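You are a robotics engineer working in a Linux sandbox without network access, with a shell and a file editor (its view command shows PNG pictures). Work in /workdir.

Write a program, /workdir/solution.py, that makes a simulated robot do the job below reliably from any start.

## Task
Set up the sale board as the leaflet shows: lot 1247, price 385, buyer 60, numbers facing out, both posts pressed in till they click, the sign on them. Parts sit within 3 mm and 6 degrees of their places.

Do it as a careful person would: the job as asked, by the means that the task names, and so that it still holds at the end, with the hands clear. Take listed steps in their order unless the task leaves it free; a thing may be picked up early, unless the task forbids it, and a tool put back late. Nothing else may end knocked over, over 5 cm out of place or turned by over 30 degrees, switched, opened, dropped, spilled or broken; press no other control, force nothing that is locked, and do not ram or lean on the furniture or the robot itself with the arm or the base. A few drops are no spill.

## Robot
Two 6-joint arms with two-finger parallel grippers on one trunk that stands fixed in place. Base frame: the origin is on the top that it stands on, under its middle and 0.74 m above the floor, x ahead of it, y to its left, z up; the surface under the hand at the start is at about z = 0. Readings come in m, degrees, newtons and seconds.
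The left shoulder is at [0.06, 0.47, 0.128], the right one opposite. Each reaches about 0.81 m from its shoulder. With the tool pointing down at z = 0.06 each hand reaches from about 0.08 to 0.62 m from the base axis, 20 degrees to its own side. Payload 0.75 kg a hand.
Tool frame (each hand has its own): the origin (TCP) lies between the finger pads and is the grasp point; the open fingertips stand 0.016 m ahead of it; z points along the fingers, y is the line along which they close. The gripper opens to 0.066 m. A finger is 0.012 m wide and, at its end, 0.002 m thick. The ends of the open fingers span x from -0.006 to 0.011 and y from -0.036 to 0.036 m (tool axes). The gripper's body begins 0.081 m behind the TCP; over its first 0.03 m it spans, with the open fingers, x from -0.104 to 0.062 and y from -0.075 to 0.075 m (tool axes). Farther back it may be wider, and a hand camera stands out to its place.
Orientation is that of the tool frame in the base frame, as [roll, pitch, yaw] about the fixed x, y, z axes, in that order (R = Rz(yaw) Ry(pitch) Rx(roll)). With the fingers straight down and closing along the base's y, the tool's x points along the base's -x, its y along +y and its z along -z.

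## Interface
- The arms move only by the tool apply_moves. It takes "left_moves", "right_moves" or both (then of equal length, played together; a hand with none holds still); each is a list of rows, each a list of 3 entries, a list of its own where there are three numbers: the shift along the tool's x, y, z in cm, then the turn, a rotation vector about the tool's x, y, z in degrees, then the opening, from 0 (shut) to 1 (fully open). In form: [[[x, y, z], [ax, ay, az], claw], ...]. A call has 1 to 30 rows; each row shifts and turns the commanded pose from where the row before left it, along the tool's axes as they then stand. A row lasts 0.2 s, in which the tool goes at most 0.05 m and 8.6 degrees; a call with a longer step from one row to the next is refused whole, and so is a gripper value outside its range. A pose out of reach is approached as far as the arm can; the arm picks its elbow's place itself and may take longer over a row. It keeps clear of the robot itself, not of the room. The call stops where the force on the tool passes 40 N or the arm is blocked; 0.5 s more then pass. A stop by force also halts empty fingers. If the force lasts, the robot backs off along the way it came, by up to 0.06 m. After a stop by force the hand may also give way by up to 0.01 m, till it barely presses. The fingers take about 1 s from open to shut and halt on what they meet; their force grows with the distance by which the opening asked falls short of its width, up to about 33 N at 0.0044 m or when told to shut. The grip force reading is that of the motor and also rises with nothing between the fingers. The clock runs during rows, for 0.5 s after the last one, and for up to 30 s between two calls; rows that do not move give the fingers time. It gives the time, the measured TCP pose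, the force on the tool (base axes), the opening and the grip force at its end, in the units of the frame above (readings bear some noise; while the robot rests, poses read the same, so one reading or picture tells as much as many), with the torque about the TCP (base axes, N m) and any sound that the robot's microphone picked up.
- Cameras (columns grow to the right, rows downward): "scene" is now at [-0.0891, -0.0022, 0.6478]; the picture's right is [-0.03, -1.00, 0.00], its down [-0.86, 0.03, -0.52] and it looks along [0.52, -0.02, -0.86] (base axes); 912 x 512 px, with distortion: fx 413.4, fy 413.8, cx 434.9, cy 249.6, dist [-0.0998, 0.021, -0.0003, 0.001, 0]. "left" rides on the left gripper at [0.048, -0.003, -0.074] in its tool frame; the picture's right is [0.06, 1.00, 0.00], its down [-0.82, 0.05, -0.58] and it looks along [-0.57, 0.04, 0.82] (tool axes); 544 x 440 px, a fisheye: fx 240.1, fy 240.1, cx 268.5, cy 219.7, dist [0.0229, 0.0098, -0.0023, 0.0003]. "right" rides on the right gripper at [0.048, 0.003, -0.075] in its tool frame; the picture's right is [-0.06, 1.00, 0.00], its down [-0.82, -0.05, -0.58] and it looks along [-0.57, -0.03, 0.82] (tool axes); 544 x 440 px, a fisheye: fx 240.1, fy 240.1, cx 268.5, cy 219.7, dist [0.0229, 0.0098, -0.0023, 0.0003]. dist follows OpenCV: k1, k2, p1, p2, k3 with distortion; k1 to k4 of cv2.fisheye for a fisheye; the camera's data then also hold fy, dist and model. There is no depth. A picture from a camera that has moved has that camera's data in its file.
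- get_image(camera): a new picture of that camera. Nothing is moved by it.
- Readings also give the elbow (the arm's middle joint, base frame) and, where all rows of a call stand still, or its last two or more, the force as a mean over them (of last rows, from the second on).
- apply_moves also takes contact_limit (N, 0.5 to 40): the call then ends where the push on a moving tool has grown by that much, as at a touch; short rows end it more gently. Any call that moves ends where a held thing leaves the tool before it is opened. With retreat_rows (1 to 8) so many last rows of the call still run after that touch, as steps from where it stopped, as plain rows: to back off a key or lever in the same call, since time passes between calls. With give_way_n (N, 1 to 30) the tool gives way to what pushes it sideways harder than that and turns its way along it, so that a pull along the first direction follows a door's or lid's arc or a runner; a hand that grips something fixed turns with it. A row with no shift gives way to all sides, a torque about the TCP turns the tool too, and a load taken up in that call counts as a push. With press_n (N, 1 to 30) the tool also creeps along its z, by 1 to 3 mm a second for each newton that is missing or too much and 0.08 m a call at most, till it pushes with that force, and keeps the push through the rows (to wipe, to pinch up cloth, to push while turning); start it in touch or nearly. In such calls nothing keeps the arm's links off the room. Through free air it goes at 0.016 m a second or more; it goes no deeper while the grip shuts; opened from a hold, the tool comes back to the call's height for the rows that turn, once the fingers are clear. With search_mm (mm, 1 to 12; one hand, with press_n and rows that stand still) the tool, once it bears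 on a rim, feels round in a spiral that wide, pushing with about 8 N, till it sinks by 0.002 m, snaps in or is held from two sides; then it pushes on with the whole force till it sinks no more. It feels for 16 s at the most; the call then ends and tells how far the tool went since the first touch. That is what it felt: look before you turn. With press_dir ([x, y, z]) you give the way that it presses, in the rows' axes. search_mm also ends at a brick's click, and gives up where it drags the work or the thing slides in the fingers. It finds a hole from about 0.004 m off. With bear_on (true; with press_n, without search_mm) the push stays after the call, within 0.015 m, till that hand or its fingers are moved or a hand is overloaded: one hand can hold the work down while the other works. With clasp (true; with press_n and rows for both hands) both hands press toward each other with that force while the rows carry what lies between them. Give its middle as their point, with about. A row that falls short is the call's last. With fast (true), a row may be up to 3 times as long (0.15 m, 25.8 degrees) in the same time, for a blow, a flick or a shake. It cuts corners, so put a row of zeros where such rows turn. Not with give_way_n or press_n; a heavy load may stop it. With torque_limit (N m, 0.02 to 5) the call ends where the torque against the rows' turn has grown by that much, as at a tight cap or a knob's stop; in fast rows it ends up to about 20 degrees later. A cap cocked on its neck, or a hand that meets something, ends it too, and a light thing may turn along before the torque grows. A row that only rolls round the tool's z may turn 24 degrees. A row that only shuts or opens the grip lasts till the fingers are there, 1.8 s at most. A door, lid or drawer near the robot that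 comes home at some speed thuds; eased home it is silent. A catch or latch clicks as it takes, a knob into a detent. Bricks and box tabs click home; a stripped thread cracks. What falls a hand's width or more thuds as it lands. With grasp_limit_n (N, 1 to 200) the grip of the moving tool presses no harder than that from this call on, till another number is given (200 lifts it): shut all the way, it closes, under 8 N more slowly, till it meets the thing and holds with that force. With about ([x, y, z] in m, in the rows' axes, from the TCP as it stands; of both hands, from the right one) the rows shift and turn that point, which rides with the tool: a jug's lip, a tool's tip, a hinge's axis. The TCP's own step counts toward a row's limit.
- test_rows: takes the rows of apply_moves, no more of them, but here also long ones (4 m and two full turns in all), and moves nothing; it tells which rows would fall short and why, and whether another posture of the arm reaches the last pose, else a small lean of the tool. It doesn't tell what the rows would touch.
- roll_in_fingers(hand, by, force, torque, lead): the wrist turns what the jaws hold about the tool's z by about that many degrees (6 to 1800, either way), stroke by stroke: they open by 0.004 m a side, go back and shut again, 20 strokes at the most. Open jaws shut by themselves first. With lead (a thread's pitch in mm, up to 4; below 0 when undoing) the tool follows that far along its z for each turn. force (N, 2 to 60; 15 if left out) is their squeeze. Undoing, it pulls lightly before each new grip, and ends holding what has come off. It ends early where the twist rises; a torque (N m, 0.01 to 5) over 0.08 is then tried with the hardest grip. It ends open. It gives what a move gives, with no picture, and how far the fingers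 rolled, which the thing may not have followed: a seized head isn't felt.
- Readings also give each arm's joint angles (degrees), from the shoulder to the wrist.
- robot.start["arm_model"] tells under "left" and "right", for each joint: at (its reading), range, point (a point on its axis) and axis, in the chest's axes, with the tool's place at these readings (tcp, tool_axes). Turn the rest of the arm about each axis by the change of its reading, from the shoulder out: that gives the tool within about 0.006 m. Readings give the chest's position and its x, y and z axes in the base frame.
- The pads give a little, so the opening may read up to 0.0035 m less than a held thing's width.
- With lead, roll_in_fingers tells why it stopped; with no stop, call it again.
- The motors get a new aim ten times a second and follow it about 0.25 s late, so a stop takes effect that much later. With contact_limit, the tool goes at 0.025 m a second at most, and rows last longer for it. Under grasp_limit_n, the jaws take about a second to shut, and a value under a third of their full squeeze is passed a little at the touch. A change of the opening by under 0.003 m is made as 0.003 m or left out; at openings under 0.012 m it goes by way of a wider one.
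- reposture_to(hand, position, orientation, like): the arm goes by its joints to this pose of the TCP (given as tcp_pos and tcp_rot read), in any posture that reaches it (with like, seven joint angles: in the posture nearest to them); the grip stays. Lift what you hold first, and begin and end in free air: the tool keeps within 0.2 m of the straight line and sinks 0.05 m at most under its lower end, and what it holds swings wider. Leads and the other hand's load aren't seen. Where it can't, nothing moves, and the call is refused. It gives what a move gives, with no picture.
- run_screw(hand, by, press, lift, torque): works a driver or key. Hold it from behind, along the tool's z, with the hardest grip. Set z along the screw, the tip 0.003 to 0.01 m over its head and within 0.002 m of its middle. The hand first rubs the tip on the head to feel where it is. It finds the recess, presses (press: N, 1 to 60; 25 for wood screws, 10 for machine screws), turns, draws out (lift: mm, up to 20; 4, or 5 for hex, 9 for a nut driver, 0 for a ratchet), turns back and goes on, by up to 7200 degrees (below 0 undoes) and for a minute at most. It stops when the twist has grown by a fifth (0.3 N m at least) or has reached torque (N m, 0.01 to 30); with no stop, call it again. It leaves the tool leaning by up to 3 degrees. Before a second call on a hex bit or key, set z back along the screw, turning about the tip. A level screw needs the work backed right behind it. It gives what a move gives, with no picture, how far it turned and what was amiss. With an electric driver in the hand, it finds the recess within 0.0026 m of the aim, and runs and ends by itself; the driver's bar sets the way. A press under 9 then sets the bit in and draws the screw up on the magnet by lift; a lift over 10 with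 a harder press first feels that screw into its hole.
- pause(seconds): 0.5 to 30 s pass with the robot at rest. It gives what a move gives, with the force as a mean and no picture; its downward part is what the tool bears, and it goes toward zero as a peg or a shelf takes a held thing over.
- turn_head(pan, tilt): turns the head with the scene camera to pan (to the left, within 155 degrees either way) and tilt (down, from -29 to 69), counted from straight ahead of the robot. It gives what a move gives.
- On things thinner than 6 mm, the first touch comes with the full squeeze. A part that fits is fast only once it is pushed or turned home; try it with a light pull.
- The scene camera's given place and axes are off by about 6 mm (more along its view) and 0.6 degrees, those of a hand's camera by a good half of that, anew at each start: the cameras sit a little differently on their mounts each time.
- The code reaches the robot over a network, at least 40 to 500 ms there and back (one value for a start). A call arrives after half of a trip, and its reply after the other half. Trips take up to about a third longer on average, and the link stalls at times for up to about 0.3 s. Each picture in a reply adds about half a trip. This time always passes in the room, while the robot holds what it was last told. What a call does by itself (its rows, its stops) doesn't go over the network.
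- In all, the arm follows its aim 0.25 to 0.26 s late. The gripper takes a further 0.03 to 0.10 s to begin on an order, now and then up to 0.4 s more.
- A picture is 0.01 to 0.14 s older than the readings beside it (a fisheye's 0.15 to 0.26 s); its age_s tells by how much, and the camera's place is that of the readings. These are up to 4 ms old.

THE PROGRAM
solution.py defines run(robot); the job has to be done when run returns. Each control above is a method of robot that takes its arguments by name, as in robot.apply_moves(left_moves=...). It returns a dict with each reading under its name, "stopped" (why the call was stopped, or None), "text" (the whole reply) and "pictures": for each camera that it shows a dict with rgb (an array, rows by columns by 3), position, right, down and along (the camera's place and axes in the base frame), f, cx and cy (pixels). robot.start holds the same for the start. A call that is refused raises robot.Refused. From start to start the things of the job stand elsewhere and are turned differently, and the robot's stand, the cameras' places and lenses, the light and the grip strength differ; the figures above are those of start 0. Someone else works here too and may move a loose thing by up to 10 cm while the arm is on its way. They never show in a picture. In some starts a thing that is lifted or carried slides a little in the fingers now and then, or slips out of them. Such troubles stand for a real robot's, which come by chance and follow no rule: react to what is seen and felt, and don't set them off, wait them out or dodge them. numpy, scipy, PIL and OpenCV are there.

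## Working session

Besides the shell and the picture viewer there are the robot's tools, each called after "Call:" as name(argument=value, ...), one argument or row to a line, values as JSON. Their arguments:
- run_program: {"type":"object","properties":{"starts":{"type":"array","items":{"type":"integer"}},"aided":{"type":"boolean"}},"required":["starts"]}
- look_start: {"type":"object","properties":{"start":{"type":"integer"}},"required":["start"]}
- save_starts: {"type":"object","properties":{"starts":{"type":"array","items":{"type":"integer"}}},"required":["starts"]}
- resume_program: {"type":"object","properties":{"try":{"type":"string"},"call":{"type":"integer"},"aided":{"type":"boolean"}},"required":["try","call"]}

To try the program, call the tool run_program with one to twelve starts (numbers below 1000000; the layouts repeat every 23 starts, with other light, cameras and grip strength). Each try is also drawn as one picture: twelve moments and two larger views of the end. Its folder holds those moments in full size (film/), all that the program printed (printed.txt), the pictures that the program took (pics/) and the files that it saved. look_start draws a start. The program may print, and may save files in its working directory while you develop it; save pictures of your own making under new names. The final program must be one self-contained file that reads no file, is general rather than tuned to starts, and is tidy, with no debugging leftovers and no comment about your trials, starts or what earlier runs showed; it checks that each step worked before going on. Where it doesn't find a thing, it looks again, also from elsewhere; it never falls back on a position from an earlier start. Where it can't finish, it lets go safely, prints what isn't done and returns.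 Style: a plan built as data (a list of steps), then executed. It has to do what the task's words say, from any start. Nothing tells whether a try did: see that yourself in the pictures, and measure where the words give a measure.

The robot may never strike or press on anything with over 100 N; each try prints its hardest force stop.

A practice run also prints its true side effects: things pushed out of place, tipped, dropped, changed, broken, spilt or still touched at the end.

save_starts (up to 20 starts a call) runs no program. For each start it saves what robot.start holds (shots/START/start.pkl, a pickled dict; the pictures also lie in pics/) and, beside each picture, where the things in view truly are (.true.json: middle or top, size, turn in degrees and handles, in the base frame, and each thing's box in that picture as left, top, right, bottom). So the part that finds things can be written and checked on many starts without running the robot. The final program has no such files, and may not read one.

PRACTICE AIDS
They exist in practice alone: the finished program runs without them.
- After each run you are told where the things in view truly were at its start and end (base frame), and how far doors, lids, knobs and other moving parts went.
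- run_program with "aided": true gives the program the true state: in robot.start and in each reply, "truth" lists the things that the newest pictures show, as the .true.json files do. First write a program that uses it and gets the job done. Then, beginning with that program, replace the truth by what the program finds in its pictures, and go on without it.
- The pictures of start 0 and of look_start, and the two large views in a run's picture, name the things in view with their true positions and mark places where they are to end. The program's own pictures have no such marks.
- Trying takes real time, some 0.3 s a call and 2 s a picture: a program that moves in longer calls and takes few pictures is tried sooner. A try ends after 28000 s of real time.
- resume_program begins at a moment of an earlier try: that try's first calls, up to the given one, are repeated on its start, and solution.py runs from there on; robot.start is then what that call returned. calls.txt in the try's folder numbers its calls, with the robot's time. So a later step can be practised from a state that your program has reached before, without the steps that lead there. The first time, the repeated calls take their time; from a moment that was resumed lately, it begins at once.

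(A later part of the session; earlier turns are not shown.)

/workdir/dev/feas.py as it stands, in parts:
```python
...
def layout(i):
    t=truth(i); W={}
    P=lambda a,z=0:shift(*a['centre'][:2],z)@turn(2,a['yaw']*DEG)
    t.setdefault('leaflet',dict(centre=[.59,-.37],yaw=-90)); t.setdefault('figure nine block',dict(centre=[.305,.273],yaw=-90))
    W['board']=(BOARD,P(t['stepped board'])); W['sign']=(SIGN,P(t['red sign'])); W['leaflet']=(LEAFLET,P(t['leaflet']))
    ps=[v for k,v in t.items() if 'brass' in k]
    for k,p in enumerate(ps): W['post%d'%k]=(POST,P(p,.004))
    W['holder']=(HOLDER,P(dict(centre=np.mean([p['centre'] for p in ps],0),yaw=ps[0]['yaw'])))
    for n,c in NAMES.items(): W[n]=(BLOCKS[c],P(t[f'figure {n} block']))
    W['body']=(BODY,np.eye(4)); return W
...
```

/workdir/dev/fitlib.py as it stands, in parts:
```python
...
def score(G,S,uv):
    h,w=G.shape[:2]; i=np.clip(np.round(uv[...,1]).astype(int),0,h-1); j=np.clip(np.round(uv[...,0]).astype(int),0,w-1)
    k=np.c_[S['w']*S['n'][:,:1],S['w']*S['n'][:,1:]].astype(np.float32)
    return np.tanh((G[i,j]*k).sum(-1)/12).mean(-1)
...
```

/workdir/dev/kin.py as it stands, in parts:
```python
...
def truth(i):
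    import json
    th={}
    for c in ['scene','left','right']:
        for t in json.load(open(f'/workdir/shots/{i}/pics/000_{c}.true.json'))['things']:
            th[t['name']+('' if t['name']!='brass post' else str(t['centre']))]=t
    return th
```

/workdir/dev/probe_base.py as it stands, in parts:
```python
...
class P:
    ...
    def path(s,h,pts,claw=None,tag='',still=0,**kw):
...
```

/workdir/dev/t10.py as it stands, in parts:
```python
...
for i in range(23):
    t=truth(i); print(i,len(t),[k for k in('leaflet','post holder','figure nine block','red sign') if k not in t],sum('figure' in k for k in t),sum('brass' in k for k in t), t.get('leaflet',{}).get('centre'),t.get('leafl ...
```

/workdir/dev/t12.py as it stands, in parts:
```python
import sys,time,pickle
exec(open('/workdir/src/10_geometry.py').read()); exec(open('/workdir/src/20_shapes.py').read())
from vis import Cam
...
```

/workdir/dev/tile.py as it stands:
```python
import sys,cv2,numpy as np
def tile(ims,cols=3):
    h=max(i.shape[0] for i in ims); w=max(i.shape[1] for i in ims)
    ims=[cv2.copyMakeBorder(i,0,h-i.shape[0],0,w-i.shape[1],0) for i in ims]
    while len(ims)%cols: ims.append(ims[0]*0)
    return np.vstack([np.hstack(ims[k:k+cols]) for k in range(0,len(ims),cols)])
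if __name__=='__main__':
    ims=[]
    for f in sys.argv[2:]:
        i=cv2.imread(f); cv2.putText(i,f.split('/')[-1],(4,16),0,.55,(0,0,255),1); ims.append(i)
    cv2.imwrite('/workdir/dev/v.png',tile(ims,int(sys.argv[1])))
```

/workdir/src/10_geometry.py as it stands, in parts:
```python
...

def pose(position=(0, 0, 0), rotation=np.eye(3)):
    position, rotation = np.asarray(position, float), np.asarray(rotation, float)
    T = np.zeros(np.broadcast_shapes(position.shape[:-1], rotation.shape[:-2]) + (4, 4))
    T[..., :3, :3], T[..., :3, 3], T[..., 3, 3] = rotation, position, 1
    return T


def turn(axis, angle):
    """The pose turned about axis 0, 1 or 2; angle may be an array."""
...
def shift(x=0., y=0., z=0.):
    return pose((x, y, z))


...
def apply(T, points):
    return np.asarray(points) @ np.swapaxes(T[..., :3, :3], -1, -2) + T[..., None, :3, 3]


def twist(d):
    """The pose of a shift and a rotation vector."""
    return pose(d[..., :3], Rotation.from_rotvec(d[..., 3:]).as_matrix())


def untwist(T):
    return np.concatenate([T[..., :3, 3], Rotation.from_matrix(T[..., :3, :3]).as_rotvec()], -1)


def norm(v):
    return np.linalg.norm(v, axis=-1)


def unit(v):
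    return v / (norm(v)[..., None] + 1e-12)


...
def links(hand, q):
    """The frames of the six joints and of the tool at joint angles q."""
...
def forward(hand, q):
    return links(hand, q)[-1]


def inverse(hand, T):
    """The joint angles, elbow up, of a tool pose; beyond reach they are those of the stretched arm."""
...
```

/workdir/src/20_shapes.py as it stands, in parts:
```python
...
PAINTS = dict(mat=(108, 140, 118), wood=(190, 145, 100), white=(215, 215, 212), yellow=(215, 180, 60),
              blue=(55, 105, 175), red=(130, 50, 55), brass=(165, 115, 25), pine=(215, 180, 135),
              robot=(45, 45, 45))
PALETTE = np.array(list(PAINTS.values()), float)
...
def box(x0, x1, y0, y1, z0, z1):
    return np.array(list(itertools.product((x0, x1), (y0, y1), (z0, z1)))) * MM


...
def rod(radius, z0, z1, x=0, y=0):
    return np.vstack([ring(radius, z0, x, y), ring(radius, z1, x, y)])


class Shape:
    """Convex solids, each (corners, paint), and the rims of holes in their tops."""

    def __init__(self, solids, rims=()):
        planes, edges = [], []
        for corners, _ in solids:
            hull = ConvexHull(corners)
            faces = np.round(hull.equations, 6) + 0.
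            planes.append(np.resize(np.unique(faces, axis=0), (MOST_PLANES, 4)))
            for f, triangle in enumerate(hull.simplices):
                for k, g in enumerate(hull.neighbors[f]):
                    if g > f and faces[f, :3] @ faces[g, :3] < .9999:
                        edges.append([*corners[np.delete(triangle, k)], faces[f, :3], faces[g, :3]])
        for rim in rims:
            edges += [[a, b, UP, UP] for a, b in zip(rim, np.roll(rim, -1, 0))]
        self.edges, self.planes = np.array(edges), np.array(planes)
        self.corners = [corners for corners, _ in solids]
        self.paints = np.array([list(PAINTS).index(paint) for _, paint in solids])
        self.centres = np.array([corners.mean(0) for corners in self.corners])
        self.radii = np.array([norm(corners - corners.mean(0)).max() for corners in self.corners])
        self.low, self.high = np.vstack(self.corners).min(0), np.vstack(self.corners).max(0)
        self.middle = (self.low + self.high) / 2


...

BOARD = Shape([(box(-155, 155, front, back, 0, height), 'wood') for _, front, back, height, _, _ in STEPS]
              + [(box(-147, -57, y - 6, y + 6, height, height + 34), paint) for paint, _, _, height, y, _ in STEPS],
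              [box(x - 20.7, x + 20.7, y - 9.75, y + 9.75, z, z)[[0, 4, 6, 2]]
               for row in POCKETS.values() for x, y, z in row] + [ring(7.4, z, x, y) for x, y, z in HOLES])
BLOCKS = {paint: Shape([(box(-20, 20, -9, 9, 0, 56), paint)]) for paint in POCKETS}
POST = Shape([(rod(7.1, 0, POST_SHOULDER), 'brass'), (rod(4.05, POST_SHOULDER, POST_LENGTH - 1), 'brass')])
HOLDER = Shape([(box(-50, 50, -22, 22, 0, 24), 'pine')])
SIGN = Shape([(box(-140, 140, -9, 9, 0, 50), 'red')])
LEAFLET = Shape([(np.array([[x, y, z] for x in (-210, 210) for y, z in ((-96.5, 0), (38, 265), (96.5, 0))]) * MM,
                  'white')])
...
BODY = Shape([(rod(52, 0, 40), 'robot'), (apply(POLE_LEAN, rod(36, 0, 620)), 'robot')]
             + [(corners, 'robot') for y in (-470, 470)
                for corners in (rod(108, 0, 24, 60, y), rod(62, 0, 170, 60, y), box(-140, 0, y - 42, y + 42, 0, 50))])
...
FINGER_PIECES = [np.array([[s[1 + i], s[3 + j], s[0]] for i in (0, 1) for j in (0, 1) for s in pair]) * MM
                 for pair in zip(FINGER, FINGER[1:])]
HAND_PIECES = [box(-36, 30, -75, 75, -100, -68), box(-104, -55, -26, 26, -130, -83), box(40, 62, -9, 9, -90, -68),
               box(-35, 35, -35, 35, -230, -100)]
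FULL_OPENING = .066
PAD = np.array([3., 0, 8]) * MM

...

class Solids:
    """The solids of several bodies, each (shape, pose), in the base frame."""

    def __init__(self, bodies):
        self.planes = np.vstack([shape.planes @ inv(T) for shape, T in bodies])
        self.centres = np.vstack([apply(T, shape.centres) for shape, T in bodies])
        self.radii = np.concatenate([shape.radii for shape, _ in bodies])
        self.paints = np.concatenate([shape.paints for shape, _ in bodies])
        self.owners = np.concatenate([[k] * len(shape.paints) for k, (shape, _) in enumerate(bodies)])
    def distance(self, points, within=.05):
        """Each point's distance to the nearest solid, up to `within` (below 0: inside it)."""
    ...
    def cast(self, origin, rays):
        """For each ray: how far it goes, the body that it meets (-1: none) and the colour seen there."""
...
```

View /workdir/dev/v.png

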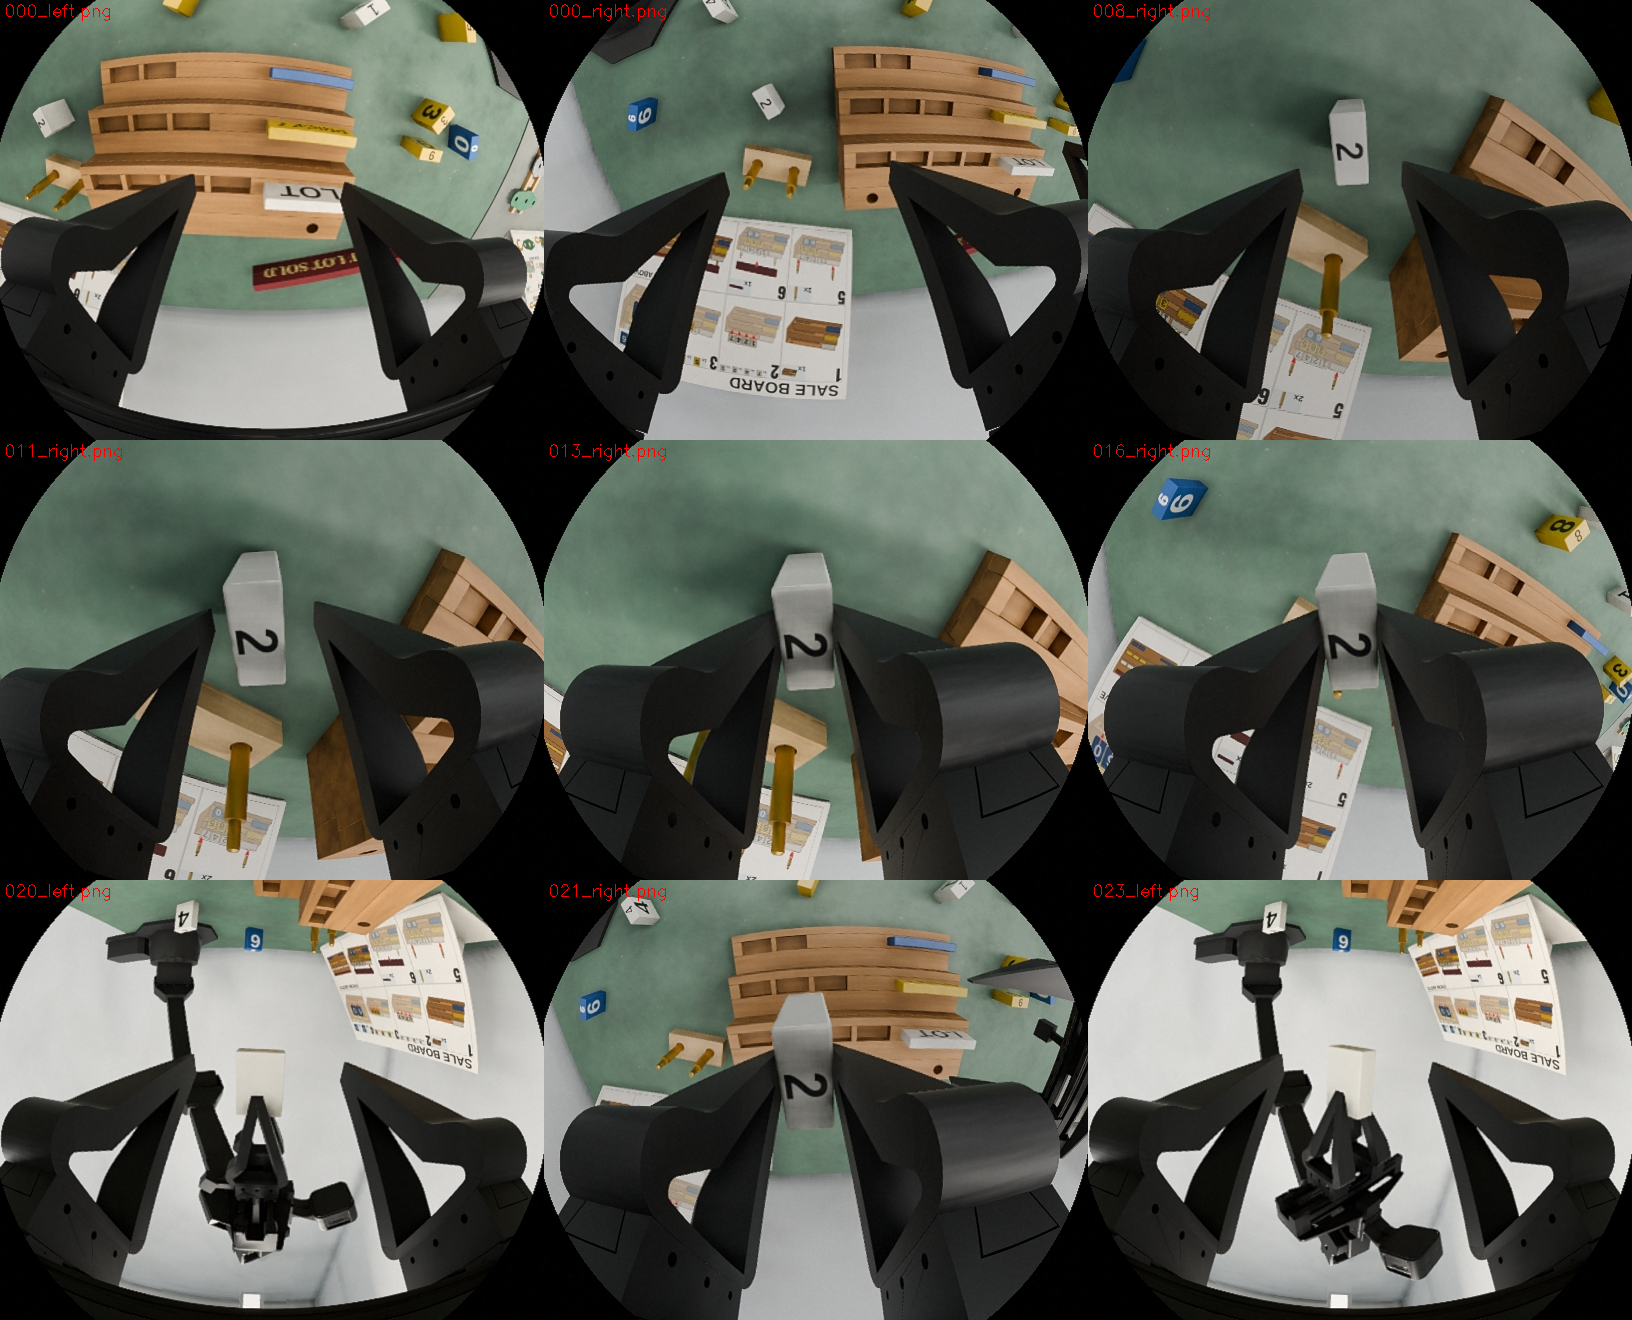

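```bash
cd /workdir
python - <<'E'
import re
s=open('src/20_shapes.py').read()
s=s.replace('''        planes, edges = [], []
        for corners, _ in solids:
''','''        planes, edges, owners = [], [], []
        for n, (corners, _) in enumerate(solids):
''').replace('''faces[f, :3], faces[g, :3]])
        for rim in rims:''','''faces[f, :3], faces[g, :3]])
                        owners.append(n)
        for rim in rims:''').replace('''for _, paint in solids])
        self.centres''','''for _, paint in solids])
        self.edge_paints = self.paints[owners]
        self.centres''')
s=s.replace('''    """Convex solids, each (corners, paint), and the rims of holes in their tops."""
''','''    """Convex solids, each (corners, paint), and the rims of holes in their tops.

    An edge is its two ends and the normals of its two faces; those of the rims come last.
    """
''')
s=s.replace('''FULL_OPENING = .066
''','''FINGERS = {side: Shape([(corners * (1, side, 1), 'robot') for corners in FINGER_PIECES]) for side in (-1, 1)}
FINGERTIPS = {side: Shape([(FINGER_PIECES[0] * (1, side, 1), 'robot')]) for side in (-1, 1)}
PALM = Shape([(corners, 'robot') for corners in HAND_PIECES])
UPPER_ARM = Shape([(np.vstack([rod(42, -30, 250), rod(42, 270, 335, x=55)]), 'robot')][:0]
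                  + [(box(-35, 35, -48, 48, -30, 320), 'robot'), (box(0, 95, -48, 48, 265, 335), 'robot')])
LOWER_ARM = Shape([(rod(46, 0, 320), 'robot')])
FULL_OPENING = .066
''').replace('''Shape([(np.vstack([rod(42, -30, 250), rod(42, 270, 335, x=55)]), 'robot')][:0]
                  + [(box''','''Shape([(box''')
s=s.replace('''class Solids:''','''def arm_bodies(hand, q, opening):
    _, shoulder, elbow, _, _, _, tool = links(hand, q)
    return ([(UPPER_ARM, shoulder), (LOWER_ARM, elbow), (PALM, tool)]
            + [(FINGERS[side], tool @ shift(y=side * opening / 2)) for side in FINGERS])


class Solids:''')
open('src/20_shapes.py','w').write(s)
E
cat > src/30_view.py <<'E'
# ---------------------------------------------------------------- pictures

# Where a pixel may show each paint, by the logarithms of red and of blue over green, and by its green.
HUES = dict(mat=lambda r, b, g: (r < -.13) & (b < .03) & (g > 30),
            wood=lambda r, b, g: (b < -.2) & (r > .03 - .25 * b),
            white=lambda r, b, g: (abs(r + .03) < .11) & (abs(b + .055) < .125) & (g > 70),
            yellow=lambda r, b, g: (b < -.24) & (r > -.08) & (r < .07 - .22 * b),
            blue=lambda r, b, g: (r < -.15) & (b > .08),
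            red=lambda r, b, g: (r > .3) & (b > -.25),
            brass=lambda r, b, g: (r > .05) & (b < -.45),
            pine=lambda r, b, g: (r > 0) & (r < .34) & (b < -.15) & (b > -.8),
            robot=lambda r, b, g: (g < 70) & (abs(r) < .3) & (abs(b) < .3))
RANDOM = np.random.default_rng(0)

Marks = namedtuple('Marks', 'points pixels normals changes doubts outline')
Fit = namedtuple('Fit', 'pose u information count edges fill')


class View:
    """A picture with its lens, its colours balanced on the green mat. `eye` is its camera's pose."""

    def __init__(self, camera, picture, balances):
        self.camera, self.fisheye, self.k = camera, picture['model'] == 'fisheye', np.array(picture['dist'], float)
        self.focal, self.centre = np.array([picture['f'], picture['fy']]), np.array([picture['cx'], picture['cy']])
        axes = Rotation.from_matrix(np.c_[picture['right'], picture['down'], picture['along']])
        self.eye = self.told = pose(picture['position'], axes.as_matrix())
        rgb = cv2.GaussianBlur(picture['rgb'].astype(np.float32), (0, 0), .7) + 1
        r, g, b = rgb.transpose(2, 0, 1)
        mat = (g * g > 1.25 * r * b) & (g > 1.05 * r) & (g > b) & (g > 40)
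        if mat.mean() > (.2 if camera in balances else .02):
            balances[camera] = (PALETTE[0] / np.median(rgb[mat], 0)).astype(np.float32)
        self.rgb = rgb * balances.get(camera, 1)
        r, g, b = self.rgb.transpose(2, 0, 1)
        r, b = np.log(r / g), np.log(b / g)
        self.hues = np.array([HUES[paint](r, b, g) for paint in PAINTS])
        self.size, self.slopes = np.array(g.shape[::-1]), {}

    def project(self, points):
        """The pixels of points in the base frame; those outside the field get pixels far off."""
        p, k = (points - self.eye[:3, 3]) @ self.eye[:3, :3], self.k
        inside = p[..., 2:] > (.47 if self.fisheye else .4) * norm(p)[..., None]
        xy = p[..., :2] / np.where(inside, p[..., 2:], 1)
        r2 = (xy * xy).sum(-1, keepdims=True) + 1e-18
        if self.fisheye:
            angle = np.arctan(np.sqrt(r2))
            xy = xy * angle * np.polyval([*k[::-1], 1], angle * angle) / np.sqrt(r2)
        else:
            xy = xy * (np.polyval([k[4], k[1], k[0], 1], r2) + 2 * (xy @ k[[3, 2]])[..., None]) + r2 * k[[3, 2]]
        return np.where(inside, xy * self.focal + self.centre, -1e4)

    def rays(self, pixels):
        matrix = np.array([[self.focal[0], 0, self.centre[0]], [0, self.focal[1], self.centre[1]], [0, 0, 1]])
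        xy = (cv2.fisheye if self.fisheye else cv2).undistortPoints(pixels[:, None].astype(float), matrix, self.k)
        return unit(np.c_[xy[:, 0], np.ones(len(xy))]) @ self.eye[:3, :3].T

    def on_level(self, pixels, height):
        """Where the pixels' rays meet the level at that height."""
        rays = self.rays(pixels)
        return self.eye[:3, 3] + rays * (height - self.eye[2, 3]) / np.minimum(rays[:, 2:], -1e-3)

    def holds(self, pixels, margin=4):
        return ((pixels > margin) & (pixels < self.size - 1 - margin)).all(-1)

    def cells(self, pixels):
        """The rows and columns of pixels, for indexing."""
        nearest = np.clip(np.round(pixels), 0, self.size - 1).astype(int)
        return nearest[..., 1], nearest[..., 0]

    def colours(self, pixels):
        x, y = np.moveaxis(pixels.astype(np.float32), -1, 0)
        return cv2.remap(self.rgb, x, y, cv2.INTER_LINEAR, borderMode=cv2.BORDER_REPLICATE)

    def slope(self, blur):
        if blur not in self.slopes:
            soft = cv2.GaussianBlur(self.rgb, (0, 0), blur)
            self.slopes[blur] = np.dstack([cv2.Sobel(soft, -1, 1, 0), cv2.Sobel(soft, -1, 0, 1)]) * (blur / 8)
        return self.slopes[blur]

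    def cover(self, corners):
        """The pixels that a convex solid covers."""
        chords = corners[:, None, None] + np.linspace(0, .5, 7)[:, None] * (corners - corners[:, None])[:, :, None]
        pixels = self.project(chords.reshape(-1, 3))
        pixels, mask = pixels[pixels[:, 0] > -1e3], np.zeros(self.size[::-1], np.uint8)
        if len(pixels) > 2:
            cv2.fillConvexPoly(mask, cv2.convexHull(np.round(pixels).astype(np.int32)), 1)
        return cv2.dilate(mask, np.ones((5, 5), np.uint8)) > 0


def anneal(score, first, jitter, rounds):
    """Hill climbing by a swarm, in steps that halve from round to round; gives the swarm, the best first."""
    swarm = first
    for n in range(rounds):
        best = swarm[np.argsort(-score(swarm, n))[:len(first) // 25]]
        swarm = np.vstack([best, *(best + RANDOM.normal(size=(12,) + best.shape) * jitter / 2 ** n)])
    return swarm[np.argsort(-score(swarm, rounds))]


def edge_marks(view, shape, T, others):
    """Points on those edges of a shape that should show, with the change of colour expected across each."""
    origin, focal = view.eye[:3, 3], view.focal[0]
    a, b, one, other = shape.edges.transpose(1, 0, 2)
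    eye = apply(inv(T), origin)[0]
    facing = (((eye - a) * one).sum(1) > 0).astype(int) + (((eye - a) * other).sum(1) > 0)
    rim = np.arange(len(a)) >= len(shape.edge_paints)
    shown = (facing == 1) | (facing == 2) & (rim | ((one * other).sum(1) < .8))
    counts = shown * np.ceil(norm(np.cross(unit(eye - a), unit(eye - b))) * focal / 4).astype(int)
    edge = np.repeat(np.arange(len(a)), counts)
    along = (np.arange(len(edge)) - np.repeat(np.cumsum(counts) - counts, counts) + .5) / counts[edge]
    points = a[edge] + (b - a)[edge] * along[:, None]
    inside = view.holds(view.project(apply(T, points)))
    edge, points = edge[inside], points[inside]

    spots, tangents = apply(T, points), unit((b - a)[edge]) @ T[:3, :3].T
    rays, ranges, pixels = unit(spots - origin), norm(spots - origin), view.project(spots)
    across = unit(np.cross(rays, tangents))
    normals = unit(view.project(spots + 1e-5 * tangents) - pixels)[:, ::-1] * (-1, 1)
    normals *= np.sign(((view.project(spots + 1e-5 * across) - pixels) * normals).sum(1))[:, None]
    fan = unit(rays + np.array([0, 2, -2])[:, None, None] * across / focal)
    depth, owner, colour = (v.reshape(3, len(edge), *v.shape[1:])
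                            for v in Solids([(shape, T)] + others).cast(origin, fan.reshape(-1, 3)))
    hidden = (depth[0] < ranges - 1.5 * MM) | ((owner > 0) & (depth < ranges))[1:].any(0)
    rim = rim[edge]
    hidden |= rim & ((depth < ranges - 12 * MM) | (owner > 0))[1:].any(0)
    inward = (np.cross(T[:3, 2], tangents) * across).sum(1) > 0
    colour[1, rim & inward] *= .6
    colour[2, rim & ~inward] *= .6
    step, grey = colour[1] - colour[2], unit(unit(colour[1]) + unit(colour[2]))
    changes = unit(.4 * (step * grey).sum(1)[:, None] * grey + 225 * (unit(colour[1]) - unit(colour[2])))
    keep = ~hidden & (norm(step) > 30)
    doubts = .4 ** 2 + np.bincount(edge[keep], minlength=len(a))[edge] * (.25 ** 2 + (.2 * MM * focal / ranges) ** 2)
    return Marks(*(v[keep] for v in (points, pixels, normals, changes, doubts, (owner[1] == 0) != (owner[2] == 0))))


def find_edges(view, marks, reach):
    """For each mark: the pixel of the best matching edge across it, and how plain that edge is (0 to 1)."""
    steps = np.arange(-reach - 1, reach + 1.1, .5)
    across = marks.pixels[:, None] + steps[:, None] * marks.normals[:, None]
    tangents = marks.normals[:, None, ::-1] * (-1, 1)
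    profile = (sum(view.colours(across + s * tangents) for s in (-1.3, 0, 1.3)) * marks.changes[:, None]).sum(2) / 3
    slope, steps = profile[:, 2:] - profile[:, :-2], steps[2:-2]
    before, here, after = slope[:, :-2], slope[:, 1:-1], slope[:, 2:]
    worth = ((here >= before) & (here > after)) * np.clip(here, 0, 25) * np.exp(-.5 * (steps / (.8 * reach)) ** 2)
    best = np.arange(len(worth)), worth.argmax(1)
    bow = np.minimum(before[best] - 2 * here[best] + after[best], -1e-6)
    offsets = steps[best[1]] + .25 * np.clip((before[best] - after[best]) / bow, -1, 1)
    return marks.pixels + offsets[:, None] * marks.normals, np.clip((here[best] - 2) / 10, 0, 1) * (worth[best] > 0)


def colour_fill(view, shape, T, others):
    """The share of a shape's pixels that have their solid's paint, as a mean over the solids in sight."""
    solids, shares, weights = Solids([(shape, T)] + others), [], []
    for corners, paint in zip(shape.corners, shape.paints):
        spots = apply(T, RANDOM.dirichlet(np.full(len(corners), 2 / len(corners)), 150) @ corners)
        pixels = view.project(spots)
        _, owner, colour = solids.cast(view.eye[:3, 3], unit(spots - view.eye[:3, 3]))
        own = view.holds(pixels) & (owner == 0) & (unit(colour) @ unit(PALETTE[paint]) > .99999)
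        shares.append(view.hues[paint][view.cells(pixels[own])].sum())
        weights.append(own.sum())
    return sum(shares) / max(sum(weights), 1)


def fit_shape(view, shape, T, others, root, search=True):
    """Fits the pose T @ twist(root @ u) to the picture, where u is standard normal beforehand."""
    def pixels_at(u, points):
        return view.project(apply(T @ twist(u @ root.T), points))

    def sensitivity(u, marks):
        moved = pixels_at(u + 1e-4 * np.eye(6), marks.points) - pixels_at(u, marks.points)
        return np.clip((moved * marks.normals).sum(-1).T / 1e-4, -300, 300)

    def match(swarm, n):
        slopes = view.slope(2 ** int(np.clip(np.log2(spread) - 1 - n, 0, 3)))
        wanted = (few.normals[:, :, None] * few.changes[:, None]).reshape(-1, 6)
        pixels = pixels_at(swarm, few.points)
        found = np.tanh((slopes[view.cells(pixels)] * wanted).sum(-1) / 12) * view.holds(pixels)
        return found.mean(1) - .003 * (swarm ** 2).sum(1)

    u, marks = np.zeros(6), edge_marks(view, shape, T, others)
    if len(marks.points) < 8:
        return None
    spread = np.percentile(norm(sensitivity(u, marks)), 80)
    if search and spread > 1.8:
        few = Marks(*(v[::1 + len(marks.points) // 150] for v in marks))
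        u = anneal(match, np.vstack([u, 1.2 * RANDOM.normal(size=(600, 6))]), .6, int(min(np.log2(spread), 4)) + 1)[0]
    for reach in (4, 3, 2):
        marks = edge_marks(view, shape, T @ twist(root @ u), others)
        if len(marks.points) < 8:
            return None
        found, plain = find_edges(view, marks, reach)
        misses, J, step = ((marks.pixels - found) * marks.normals).sum(1), sensitivity(u, marks), np.zeros(6)
        for _ in range(6):
            weights = plain / marks.doubts / (1 + ((misses + J @ step) / (.4 * reach)) ** 2) ** 2
            information = J.T * weights @ J
            step = -np.linalg.solve(information + np.eye(6), J.T * weights @ misses + u)
        u = u + step
    met = (plain > .15) & (abs(misses + J @ step) < 1.1)
    T = T @ twist(root @ u)
    return Fit(T, u, information, len(met), np.average(met, weights=.3 + marks.outline),
               colour_fill(view, shape, T, others))


def likely_poses(view, shape, rest, known, mat):
    """Poses on the mat, the likeliest first, at which a shape explains pixels that the known bodies don't."""
    covered, evidence = np.zeros(view.hues.shape, bool), np.zeros(view.hues.shape, np.float32)
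    for body, T in known:
        for corners, paint in zip(body.corners, body.paints):
            covered[paint] |= view.cover(apply(T, corners))
    covered[list(PAINTS).index('white')] |= ~view.cover(mat)
    size = np.sort(shape.high - shape.low)
    inset = min(size[0] / 5, 10 * MM)
    for paint in set(shape.paints):
        signs = np.where(view.hues[paint] & ~covered[paint], 1., np.where(covered.any(0), 0., -1.))
        evidence[paint] = cv2.GaussianBlur(signs, (0, 0), 1)
    pixels = np.argwhere(evidence[shape.paints[0]] > 0)[:, ::-1]
    if len(pixels) < 15:
        return []
    middle = apply(rest, shape.middle)[0]
    spots = view.on_level(pixels[RANDOM.integers(len(pixels), size=20000)], middle[2])[:, :2]
    spots = spots[((spots > mat.min(0)[:2]) & (spots < mat.max(0)[:2])).all(1)][:3000]
    if len(spots) < 100:
        return []

    a, b, one, other = np.repeat(shape.edges[:len(shape.edge_paints)], 3, 0).transpose(1, 0, 2)
    points, paints = a + (b - a) * np.resize([.17, .5, .83], len(a))[:, None], np.repeat(shape.edge_paints, 3)
    outward, lengths = inset * unit(one + other), np.sqrt(norm(b - a))

    def poses_of(swarm):
        return pose(swarm * (1, 1, 0)) @ turn(2, swarm[:, 2]) @ shift(*-middle[:2]) @ rest

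    def match(swarm, _):
        T = poses_of(swarm)
        toward = apply(inv(T), view.eye[:3, 3]) - points
        outline = lengths * (((toward * one).sum(-1) > 0) != ((toward * other).sum(-1) > 0))
        inner, outer = (view.project(apply(T, points + s * outward)) for s in (-1, 1))
        gains = 1.5 * evidence[(paints, *view.cells(inner))] - evidence[(paints, *view.cells(outer))]
        return (gains * outline * view.holds(inner)).sum(1) / outline.sum(1)

    jitter = np.array([2 * inset, 2 * inset, 6 * inset / size[2]])
    swarm = anneal(match, np.c_[spots, RANDOM.uniform(-np.pi, np.pi, len(spots))], jitter, 3)
    swarm, picks = swarm[match(swarm, 0) > .4], []
    while len(swarm) and len(picks) < 8:
        picks.append(swarm[0])
        swarm = swarm[(norm(swarm[:, :2] - swarm[0, :2]) > 3 * inset) | (np.cos(swarm[:, 2] - swarm[0, 2]) < .9)]
    return poses_of(np.array(picks)) if picks else []
E
cat > src/40_belief.py <<'E'
# ---------------------------------------------------------------- what is where

SHAPES = dict(board=BOARD, leaflet=LEAFLET, sign=SIGN, holder=HOLDER, post=POST, **BLOCKS)
DIGITS = dict(white='1247', yellow='3589', blue='06')
STOCK = dict(board=1, leaflet=1, sign=1, holder=1, post=2, **{paint: len(DIGITS[paint]) for paint in DIGITS})
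HOLDER_SEATS = [shift(x * MM, 0, 4 * MM) for x in (-28, 28)]


def spread(x, y, z, about_x, about_y, about_z):
    return np.array([x * MM, y * MM, z * MM, about_x * DEG, about_y * DEG, about_z * DEG])


def on_table(millimetres, degrees):
    return spread(millimetres, millimetres, .2, .15, .15, degrees)


SCENE_ERROR, MOUNT_ERROR = spread(5, 5, 9, .6, .6, .6), spread(2.5, 2.5, 5, .4, .4, .4)
JOINT_ERROR = np.array([.8, .8, .8, 2.5, 2.5, 2.5]) * DEG
SAG_ERROR = np.array([.01, .15, .2, 1.2, 1.2, .01]) * DEG
SLACK = np.array([.08, .08, .1, .22, .22, .22]) * DEG


def weight_moments(hand, q):
    """The moments (N m) of the arm's own weight about its joints."""
    _, shoulder, elbow, roll, pitch, _, _ = links(hand, q)
    masses = [(.8, shoulder @ pose(.7 * ELBOW)), (.8, elbow @ shift(z=.15)), (.9, pitch @ shift(z=.09))]
    moments = np.zeros(q.shape)
    for joint, frame, axis, first in ((1, shoulder, 1, 0), (2, elbow, 1, 1), (3, roll, 2, 2), (4, pitch, 1, 2)):
        lever = sum(mass * (at - frame)[..., :3, 3] for mass, at in masses[first:])
        moments[..., joint] = (np.cross(lever, -9.8 * UP) * frame[..., :3, axis]).sum(-1)
    return moments


def tool_reading(reply, hand):
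    return pose(reply[hand + '_tcp_pos'], Rotation.from_euler('xyz', reply[hand + '_tcp_rot'], True).as_matrix())


class Thing:
    """A thing, posed relative to its parent: the table (None), a hand or another thing."""

    def __init__(self, kind, row):
        self.kind, self.shape, self.row = kind, SHAPES[kind], row
        self.parent, self.relative = None, np.eye(4)


class Belief:
    """A Kalman filter. Its state has rows of six: the scene camera's error; for each arm the errors of its
    camera's mount, of its joints' zeros, of their sag and of their slack; then each thing's error."""

    ARM_ROWS = dict(left=1, right=5)

    def __init__(self, start):
        self.things, self.balances, self.mat = [], {}, None
        self.angles, self.openings, self.mounts = {}, {}, {}
        self.x = np.zeros((9, 6))
        self.P = np.diag(np.concatenate([SCENE_ERROR] + 2 * [MOUNT_ERROR, JOINT_ERROR, SAG_ERROR, SLACK]) ** 2)
        self.read(start)
        for hand in HANDS:
            self.mounts[hand] = inv(tool_reading(start, hand)) @ View(hand, start['pictures'][hand], self.balances).told

    def read(self, reply):
        """Takes in the arms' readings; the slack of an arm that has moved is known less well."""
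        for hand in HANDS:
            angles = inverse(hand, tool_reading(reply, hand))
            kept = np.exp(-norm(angles - self.angles.get(hand, angles)) / .6)
            row = self.ARM_ROWS[hand] + 3
            span = slice(6 * row, 6 * row + 6)
            self.x[row] *= kept
            self.P[span] *= kept
            self.P[:, span] *= kept
            self.P[span, span] += (1 - kept ** 2) * np.diag(SLACK ** 2)
            self.angles[hand], self.openings[hand] = angles, reply[hand + '_gripper_width']

    def joint_error(self, hand, q, x=None):
        x, row = self.x if x is None else x, self.ARM_ROWS[hand]
        return x[..., row + 1, :] + x[..., row + 2, :] * weight_moments(hand, q) + x[..., row + 3, :]

    def joints(self, hand, x=None):
        return self.angles[hand] + self.joint_error(hand, self.angles[hand], x)

    def where(self, what, x=None):
        """The true pose of a thing, of a hand's tool or of the table (None)."""
        x = self.x if x is None else x
        if what is None:
            return np.eye(4)
        if what in HANDS:
            return forward(what, self.joints(what, x))
        return self.where(what.parent, x) @ what.relative @ twist(x[..., what.row, :])

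    def eye(self, view, x):
        if view.camera in HANDS:
            return self.where(view.camera, x) @ self.mounts[view.camera] @ twist(x[..., self.ARM_ROWS[view.camera], :])
        return view.told @ twist(x[..., 0, :])

    def all(self, kind):
        return [thing for thing in self.things if thing.kind == kind]

    def bodies(self, without=()):
        """Every thing and the robot, without the given things and arms."""
        bodies = [(thing.shape, self.where(thing)) for thing in self.things if thing not in without]
        for hand in set(HANDS) - set(without):
            bodies += arm_bodies(hand, self.joints(hand), self.openings[hand])
        return bodies + [(BODY, np.eye(4))]

    def linearise(self, function):
        """A pose that depends on the state, its derivative and a square root of its covariance."""
        T = function(self.x)
        H = untwist(inv(T) @ function(self.x + 1e-6 * np.eye(self.x.size).reshape(-1, *self.x.shape))).T / 1e-6
        return T, H, np.linalg.cholesky(H @ self.P @ H.T + np.diag(spread(.05, .05, .05, .02, .02, .02) ** 2))

    def absorb(self, H, root, u, information):
        gain = np.linalg.solve(root, H @ self.P).T
        self.x += (gain @ u).reshape(-1, 6)
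        self.P -= gain @ (np.eye(6) - np.linalg.inv(np.eye(6) + information)) @ gain.T
        for thing in self.things:
            thing.relative = thing.relative @ twist(self.x[thing.row])
        self.x[9:] = 0

    def loosen(self, thing, amount, frame=None):
        """Adds doubt to a thing's pose, along and about the axes of a frame (else the base's, at its middle)."""
        T = self.where(thing)
        frame = inv(T) @ (pose(apply(T, thing.shape.middle)[0]) if frame is None else frame)
        R, span = frame[:3, :3], slice(6 * thing.row, 6 * thing.row + 6)
        carried = np.block([[R, np.cross(frame[:3, 3], R.T).T], [np.zeros((3, 3)), R]]) * amount
        self.P[span, span] += carried @ carried.T

    def set(self, thing, parent, relative, amount):
        """Gives a thing a pose that owes nothing to what was known of it."""
        span = slice(6 * thing.row, 6 * thing.row + 6)
        thing.parent, thing.relative = parent, relative
        self.P[span] = self.P[:, span] = 0
        self.loosen(thing, amount)

    def add(self, kind, parent, relative, amount):
        thing = Thing(kind, len(self.x))
        self.x, self.P = np.pad(self.x, ((0, 1), (0, 0))), np.pad(self.P, (0, 6))
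        self.things.append(thing)
        self.set(thing, parent, relative, amount)
        return thing

    def hand_over(self, thing, parent):
        """Gives a thing another parent and keeps what is known of its pose."""
        thing.relative, H, _ = self.linearise(lambda x: inv(self.where(parent, x)) @ self.where(thing, x))
        thing.parent, F = parent, np.eye(self.x.size)
        F[6 * thing.row:6 * thing.row + 6] = H
        self.P = F @ self.P @ F.T

    def insist(self, function, amount):
        """Takes in that a pose which depends on the state is the identity, within an amount."""
        T, H, root = self.linearise(function)
        A = root / amount[:, None]
        self.absorb(H, root, np.linalg.solve(np.eye(6) + A.T @ A, A.T @ (untwist(inv(T)) / amount)), A.T @ A)

    def fit(self, view, shape, where, others, search=True):
        """Fits a shape whose pose depends on the state; gives the fit and what it takes to absorb it."""
        view.eye = self.eye(view, self.x)
        T, H, root = self.linearise(lambda x: inv(self.eye(view, x)) @ where(x))
        return fit_shape(view, shape, view.eye @ T, others, root, search), H, root

    def track(self, view, thing, search=True):
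        """Corrects the state by a thing's edges: True if it shows, False if it is missed, None if it is hidden."""
        fit, H, root = self.fit(view, thing.shape, lambda x: self.where(thing, x), self.bodies([thing]), search)
        thing.fit = fit
        if fit is None or fit.count < 14:
            return None
        if not convincing(thing.kind, fit):
            return False
        self.absorb(H, root, fit.u, fit.information)
        return True

    def learn_fingers(self, view):
        """Corrects the camera's mount by the outlines of its hand's fingertips."""
        hand = view.camera
        for side in (-1, 1):
            slide = shift(y=side * self.openings[hand] / 2)
            rest = Shape([(corners, 'robot') for corners in FINGERS[side].corners[1:]])
            others = self.bodies([hand]) + [(rest, self.where(hand) @ slide)]
            fit, H, root = self.fit(view, FINGERTIPS[side], lambda x: self.where(hand, x) @ slide, others)
            self.finger_fit = fit
            if fit and fit.edges > .6:
                self.absorb(H, root, fit.u, fit.information / 2)

    def learn_mat(self, view):
        """The mat's rectangle, from the green pixels that hang together with its middle."""
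        green = cv2.morphologyEx(view.hues[0].astype(np.uint8), cv2.MORPH_OPEN, np.ones((5, 5), np.uint8))
        _, labels, stats, _ = cv2.connectedComponentsWithStats(green)
        large = stats[:, cv2.CC_STAT_AREA] > .1 * stats[1:, cv2.CC_STAT_AREA].max()
        spots = view.on_level(np.argwhere(large[labels] & (labels > 0))[::5, ::-1], 0)
        (x0, y0, _), (x1, y1, _) = np.percentile(spots, (.1, 99.9), 0) / MM
        self.mat = box(x0, x1, y0, y1, 0, 0)[::2]

    def search(self, view, kind, rests, without=()):
        """The best fit of a shape on the mat to pixels that no known thing explains, or None."""
        view.eye = self.eye(view, self.x)
        shape, known = SHAPES[kind], self.bodies(without)
        solids, fits = Solids(known), []
        for rest in rests:
            for T in likely_poses(view, shape, rest, known, self.mat):
                level = inv(T) @ pose(apply(T, shape.middle)[0])
                size = norm(shape.high - shape.low)
                R = level[:3, :3]
                root = np.block([[R, np.cross(level[:3, 3], R.T).T], [np.zeros((3, 3)), R]]) * spread(
                    2 + 15 * size, 2 + 15 * size, 3, .7, .7, 2 + .5 / size)
                fit = fit_shape(view, shape, T, known, root)
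                if fit and fit.count >= 18 and convincing(kind, fit, .1) and solids.distance(
                        apply(fit.pose, shape.centres)).min() > 3 * MM:
                    fits.append((fit.edges + .3 * fit.fill, fit, rest))
        if not fits:
            return None
        _, fit, rest = max(fits, key=lambda entry: entry[0])
        flat = fit.pose @ inv(rest)
        return shift(*flat[:2, 3]) @ turn(2, np.arctan2(flat[1, 0], flat[0, 0])) @ rest


def convincing(kind, fit, more=0):
    least_edges, least_fill = dict(leaflet=(.3, .35), post=(.5, .45), sign=(.55, .45)).get(kind, (.55, .5))
    return fit.edges > least_edges + more and fit.fill > least_fill and fit.u @ fit.u < 40
E
cat > dev/lib.py <<'E'
import glob,sys,time,pickle,json
sys.path.insert(0,'/workdir/dev')
for _f in sorted(glob.glob('/workdir/src/*.py')): exec(compile(open(_f).read(),_f,'exec'))
np.set_printoptions(precision=2,suppress=True,linewidth=200)
WORDS=dict(zero='0',one='1',two='2',three='3',four='4',five='5',six='6',seven='7',eight='8',nine='9')
def true_things(lst):
    out=[]
    for t in lst:
        n=t['name']; d=None
        if n.startswith('figure') and n.split()[1] in WORDS:
            d=WORDS[n.split()[1]]; k=[p for p in DIGITS if d in DIGITS[p]][0]
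        else: k={'stepped board':'board','red sign':'sign','brass post':'post','post holder':'holder','leaflet':'leaflet'}.get(n)
        if k and t['centre'][1]<.62: out.append((k,d,shift(*t['centre'][:2],t['foot_top_z'][0])@turn(2,t['yaw']*DEG),t))
    return out
def shot_truth(i):
    out={}
    for c in ['scene','left','right']:
        for e in true_things(json.load(open(f'/workdir/shots/{i}/pics/000_{c}.true.json'))['things']): out[e[0],e[1],tuple(np.round(e[2][:2,3],2))]=e
    return list(out.values())
def yaw(T): return np.degrees(np.arctan2(T[1,0],T[0,0]))
def overlay(view,belief,k=1,things=None):
    im=cv2.resize(np.clip(view.rgb[:,:,::-1],0,255).astype(np.uint8),None,fx=k,fy=k,interpolation=cv2.INTER_CUBIC)
    view.eye=belief.eye(view,belief.x)
    for t in things or belief.things:
        m=edge_marks(view,t.shape,belief.where(t),belief.bodies([t]))
        if len(m.points)==0: continue
        f,p=find_edges(view,m,2); good=(p>.15)&(norm(f-m.pixels)<1.1)
        for uv,g in zip(m.pixels,good): cv2.circle(im,tuple(np.round(((uv+.5)*k-.5)*16).astype(int)),12,(255,0,255) if g else (0,0,255),-1,cv2.LINE_AA,4)
    return im
from tile import tile
E
cat > dev/s1.py <<'E'
from lib import *
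ims=[]
for i in map(int,sys.argv[1:]):
    s=pickle.load(open(f'/workdir/shots/{i}/start.pkl','rb')); B=Belief(s); tr=shot_truth(i); t0=time.time(); views=[]
    for cam in ('scene','left','right'):
        v=View(cam,s['pictures'][cam],B.balances); views.append(v); txt=[]
        if cam=='scene': B.learn_mat(v)
        else: B.learn_fingers(v)
        for t in list(B.things):
            r=B.track(v,t)
            if r is not None: txt.append('%s%s %d %.2f %.2f'%('' if r else '!!',t.kind,t.fit.count,t.fit.edges,t.fit.fill))
        for kind in STOCK:
            while kind!='post' and len(B.all(kind))<STOCK[kind]:
                T=B.search(v,kind,[np.eye(4)])
                if T is None: break
                t=B.add(kind,None,T,on_table(25,15)); r=B.track(v,t,search=False)
                txt.append('+%s%s %d %.2f %.2f'%('' if r else '!!',t.kind,t.fit.count,t.fit.edges,t.fit.fill))
                if kind=='holder':
                    for S in HOLDER_SEATS: B.add('post',t,S,spread(.5,.5,.5,.7,.7,.1))
        print(' ',cam,'; '.join(txt))
    errs=[]
    for t in B.things:
        T=B.where(t); c=[e for e in tr if e[0]==t.kind]
        if not c: continue
        e=min(c,key=lambda e:norm(e[2][:2,3]-T[:2,3])); per=360 if t.kind in('board','leaflet') else 180
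        errs.append('%s(%.0f,%.0f,%.0f)'%(e[1] or t.kind,*(T[:2,3]-e[2][:2,3])*1000,(yaw(T)-yaw(e[2])+per/2)%per-per/2))
    print(i,'%.1fs'%(time.time()-t0),'missing',{k:STOCK[k]-len(B.all(k)) for k in STOCK if STOCK[k]>len(B.all(k))},' '.join(errs))
    for v in views: cv2.imwrite(f'/tmp/s1_{i}_{v.camera}.png',overlay(v,B,2))
E
cd dev; python s1.py 0 1
```

```text
Traceback (most recent call last):
  File "/workdir/dev/s1.py", line 14, in <module>
    T=B.search(v,kind,[np.eye(4)])
  File "/workdir/src/40_belief.py", line 198, in search
    for T in likely_poses(view, shape, rest, known, self.mat):
             ~~~~~~~~~~~~^^^^^^^^^^^^^^^^^^^^^^^^^^^^^^^^^^^^
  File "/workdir/src/30_view.py", line 239, in likely_poses
    swarm = anneal(match, np.c_[spots, RANDOM.uniform(-np.pi, np.pi, len(spots))], jitter, 3)
  File "/workdir/src/30_view.py", line 93, in anneal
    best = swarm[np.argsort(-score(swarm, n))[:len(first) // 25]]
                             ~~~~~^^^^^^^^^^
  File "/workdir/src/30_view.py", line 232, in match
    toward = apply(inv(T), view.eye[:3, 3]) - points
             ~~~~~~~~~~~~~~~~~~~~~~~~~~~~~~~^~~~~~~~
ValueError: operands could not be broadcast together with shapes (3000,3000,3) (216,3) 
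```

```bash
cd /workdir; sed -i 's/    return np.asarray(points) @ np.swapaxes/    return np.atleast_2d(points) @ np.swapaxes/' src/10_geometry.py; cd dev; python s1.py 0 1
```

```text
  scene +board 709 0.96 0.95; +leaflet 98 0.58 0.79; +!!sign 118 0.99 0.44; +holder 50 0.95 0.92; +white 28 1.00 1.00; +yellow 37 0.95 1.00; +yellow 39 0.94 0.99; +yellow 39 0.89 0.99; +yellow 38 0.94 1.00; +blue 39 0.88 0.97; +blue 32 0.89 0.96
  left sign 115 1.00 0.79; yellow 25 1.00 1.00
  right board 420 1.00 0.99; leaflet 34 1.00 0.81; holder 61 0.96 0.99; post 41 0.84 0.99; blue 44 0.94 0.95; +white 28 1.00 0.99
0 5.3s missing {'white': 2} board(-2,2,0) leaflet(-2,0,-1) sign(4,2,1) holder(-5,1,-1) post(-5,2,-1) post(-6,2,-1) 1(-2,3,1) 5(171,104,-0) 5(-0,2,0) 8(-2,2,-1) 3(-1,2,0) 0(0,3,-1) 6(-4,2,1) 2(-3,1,1)
  scene +!!board 745 0.31 0.85; +leaflet 80 0.54 0.51; +sign 29 0.74 0.53; +white 26 1.00 0.75; +white 23 0.94 0.89; +white 22 0.97 0.88; +yellow 38 0.97 1.00; +yellow 42 0.90 0.99; +yellow 38 0.84 0.99; +yellow 37 0.97 1.00; +blue 35 0.92 0.88; +blue 35 0.97 0.79
  left board 751 0.96 0.97; !!leaflet 31 0.02 0.08; !!sign 79 1.00 0.45; yellow 15 1.00 1.00; yellow 20 0.89 0.97; yellow 38 0.97 0.93; yellow 42 0.96 0.95; blue 36 0.90 0.66
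  right board 609 0.94 0.95; !!leaflet 126 0.16 0.66; yellow 17 0.93 1.00; yellow 15 0.86 1.00; blue 40 0.94 0.80; +white 21 1.00 1.00
1 6.5s missing {'holder': 1, 'post': 2} board(0,5,-0) leaflet(-60,133,-90) sign(31,21,-1) 7(0,3,-0) 1(0,4,-1) 4(-0,4,1) 5(0,5,2) 8(0,4,2) 9(0,4,-2) 3(1,5,-1) 6(-1,4,-1) 0(0,5,2) 2(-1,5,1)
```

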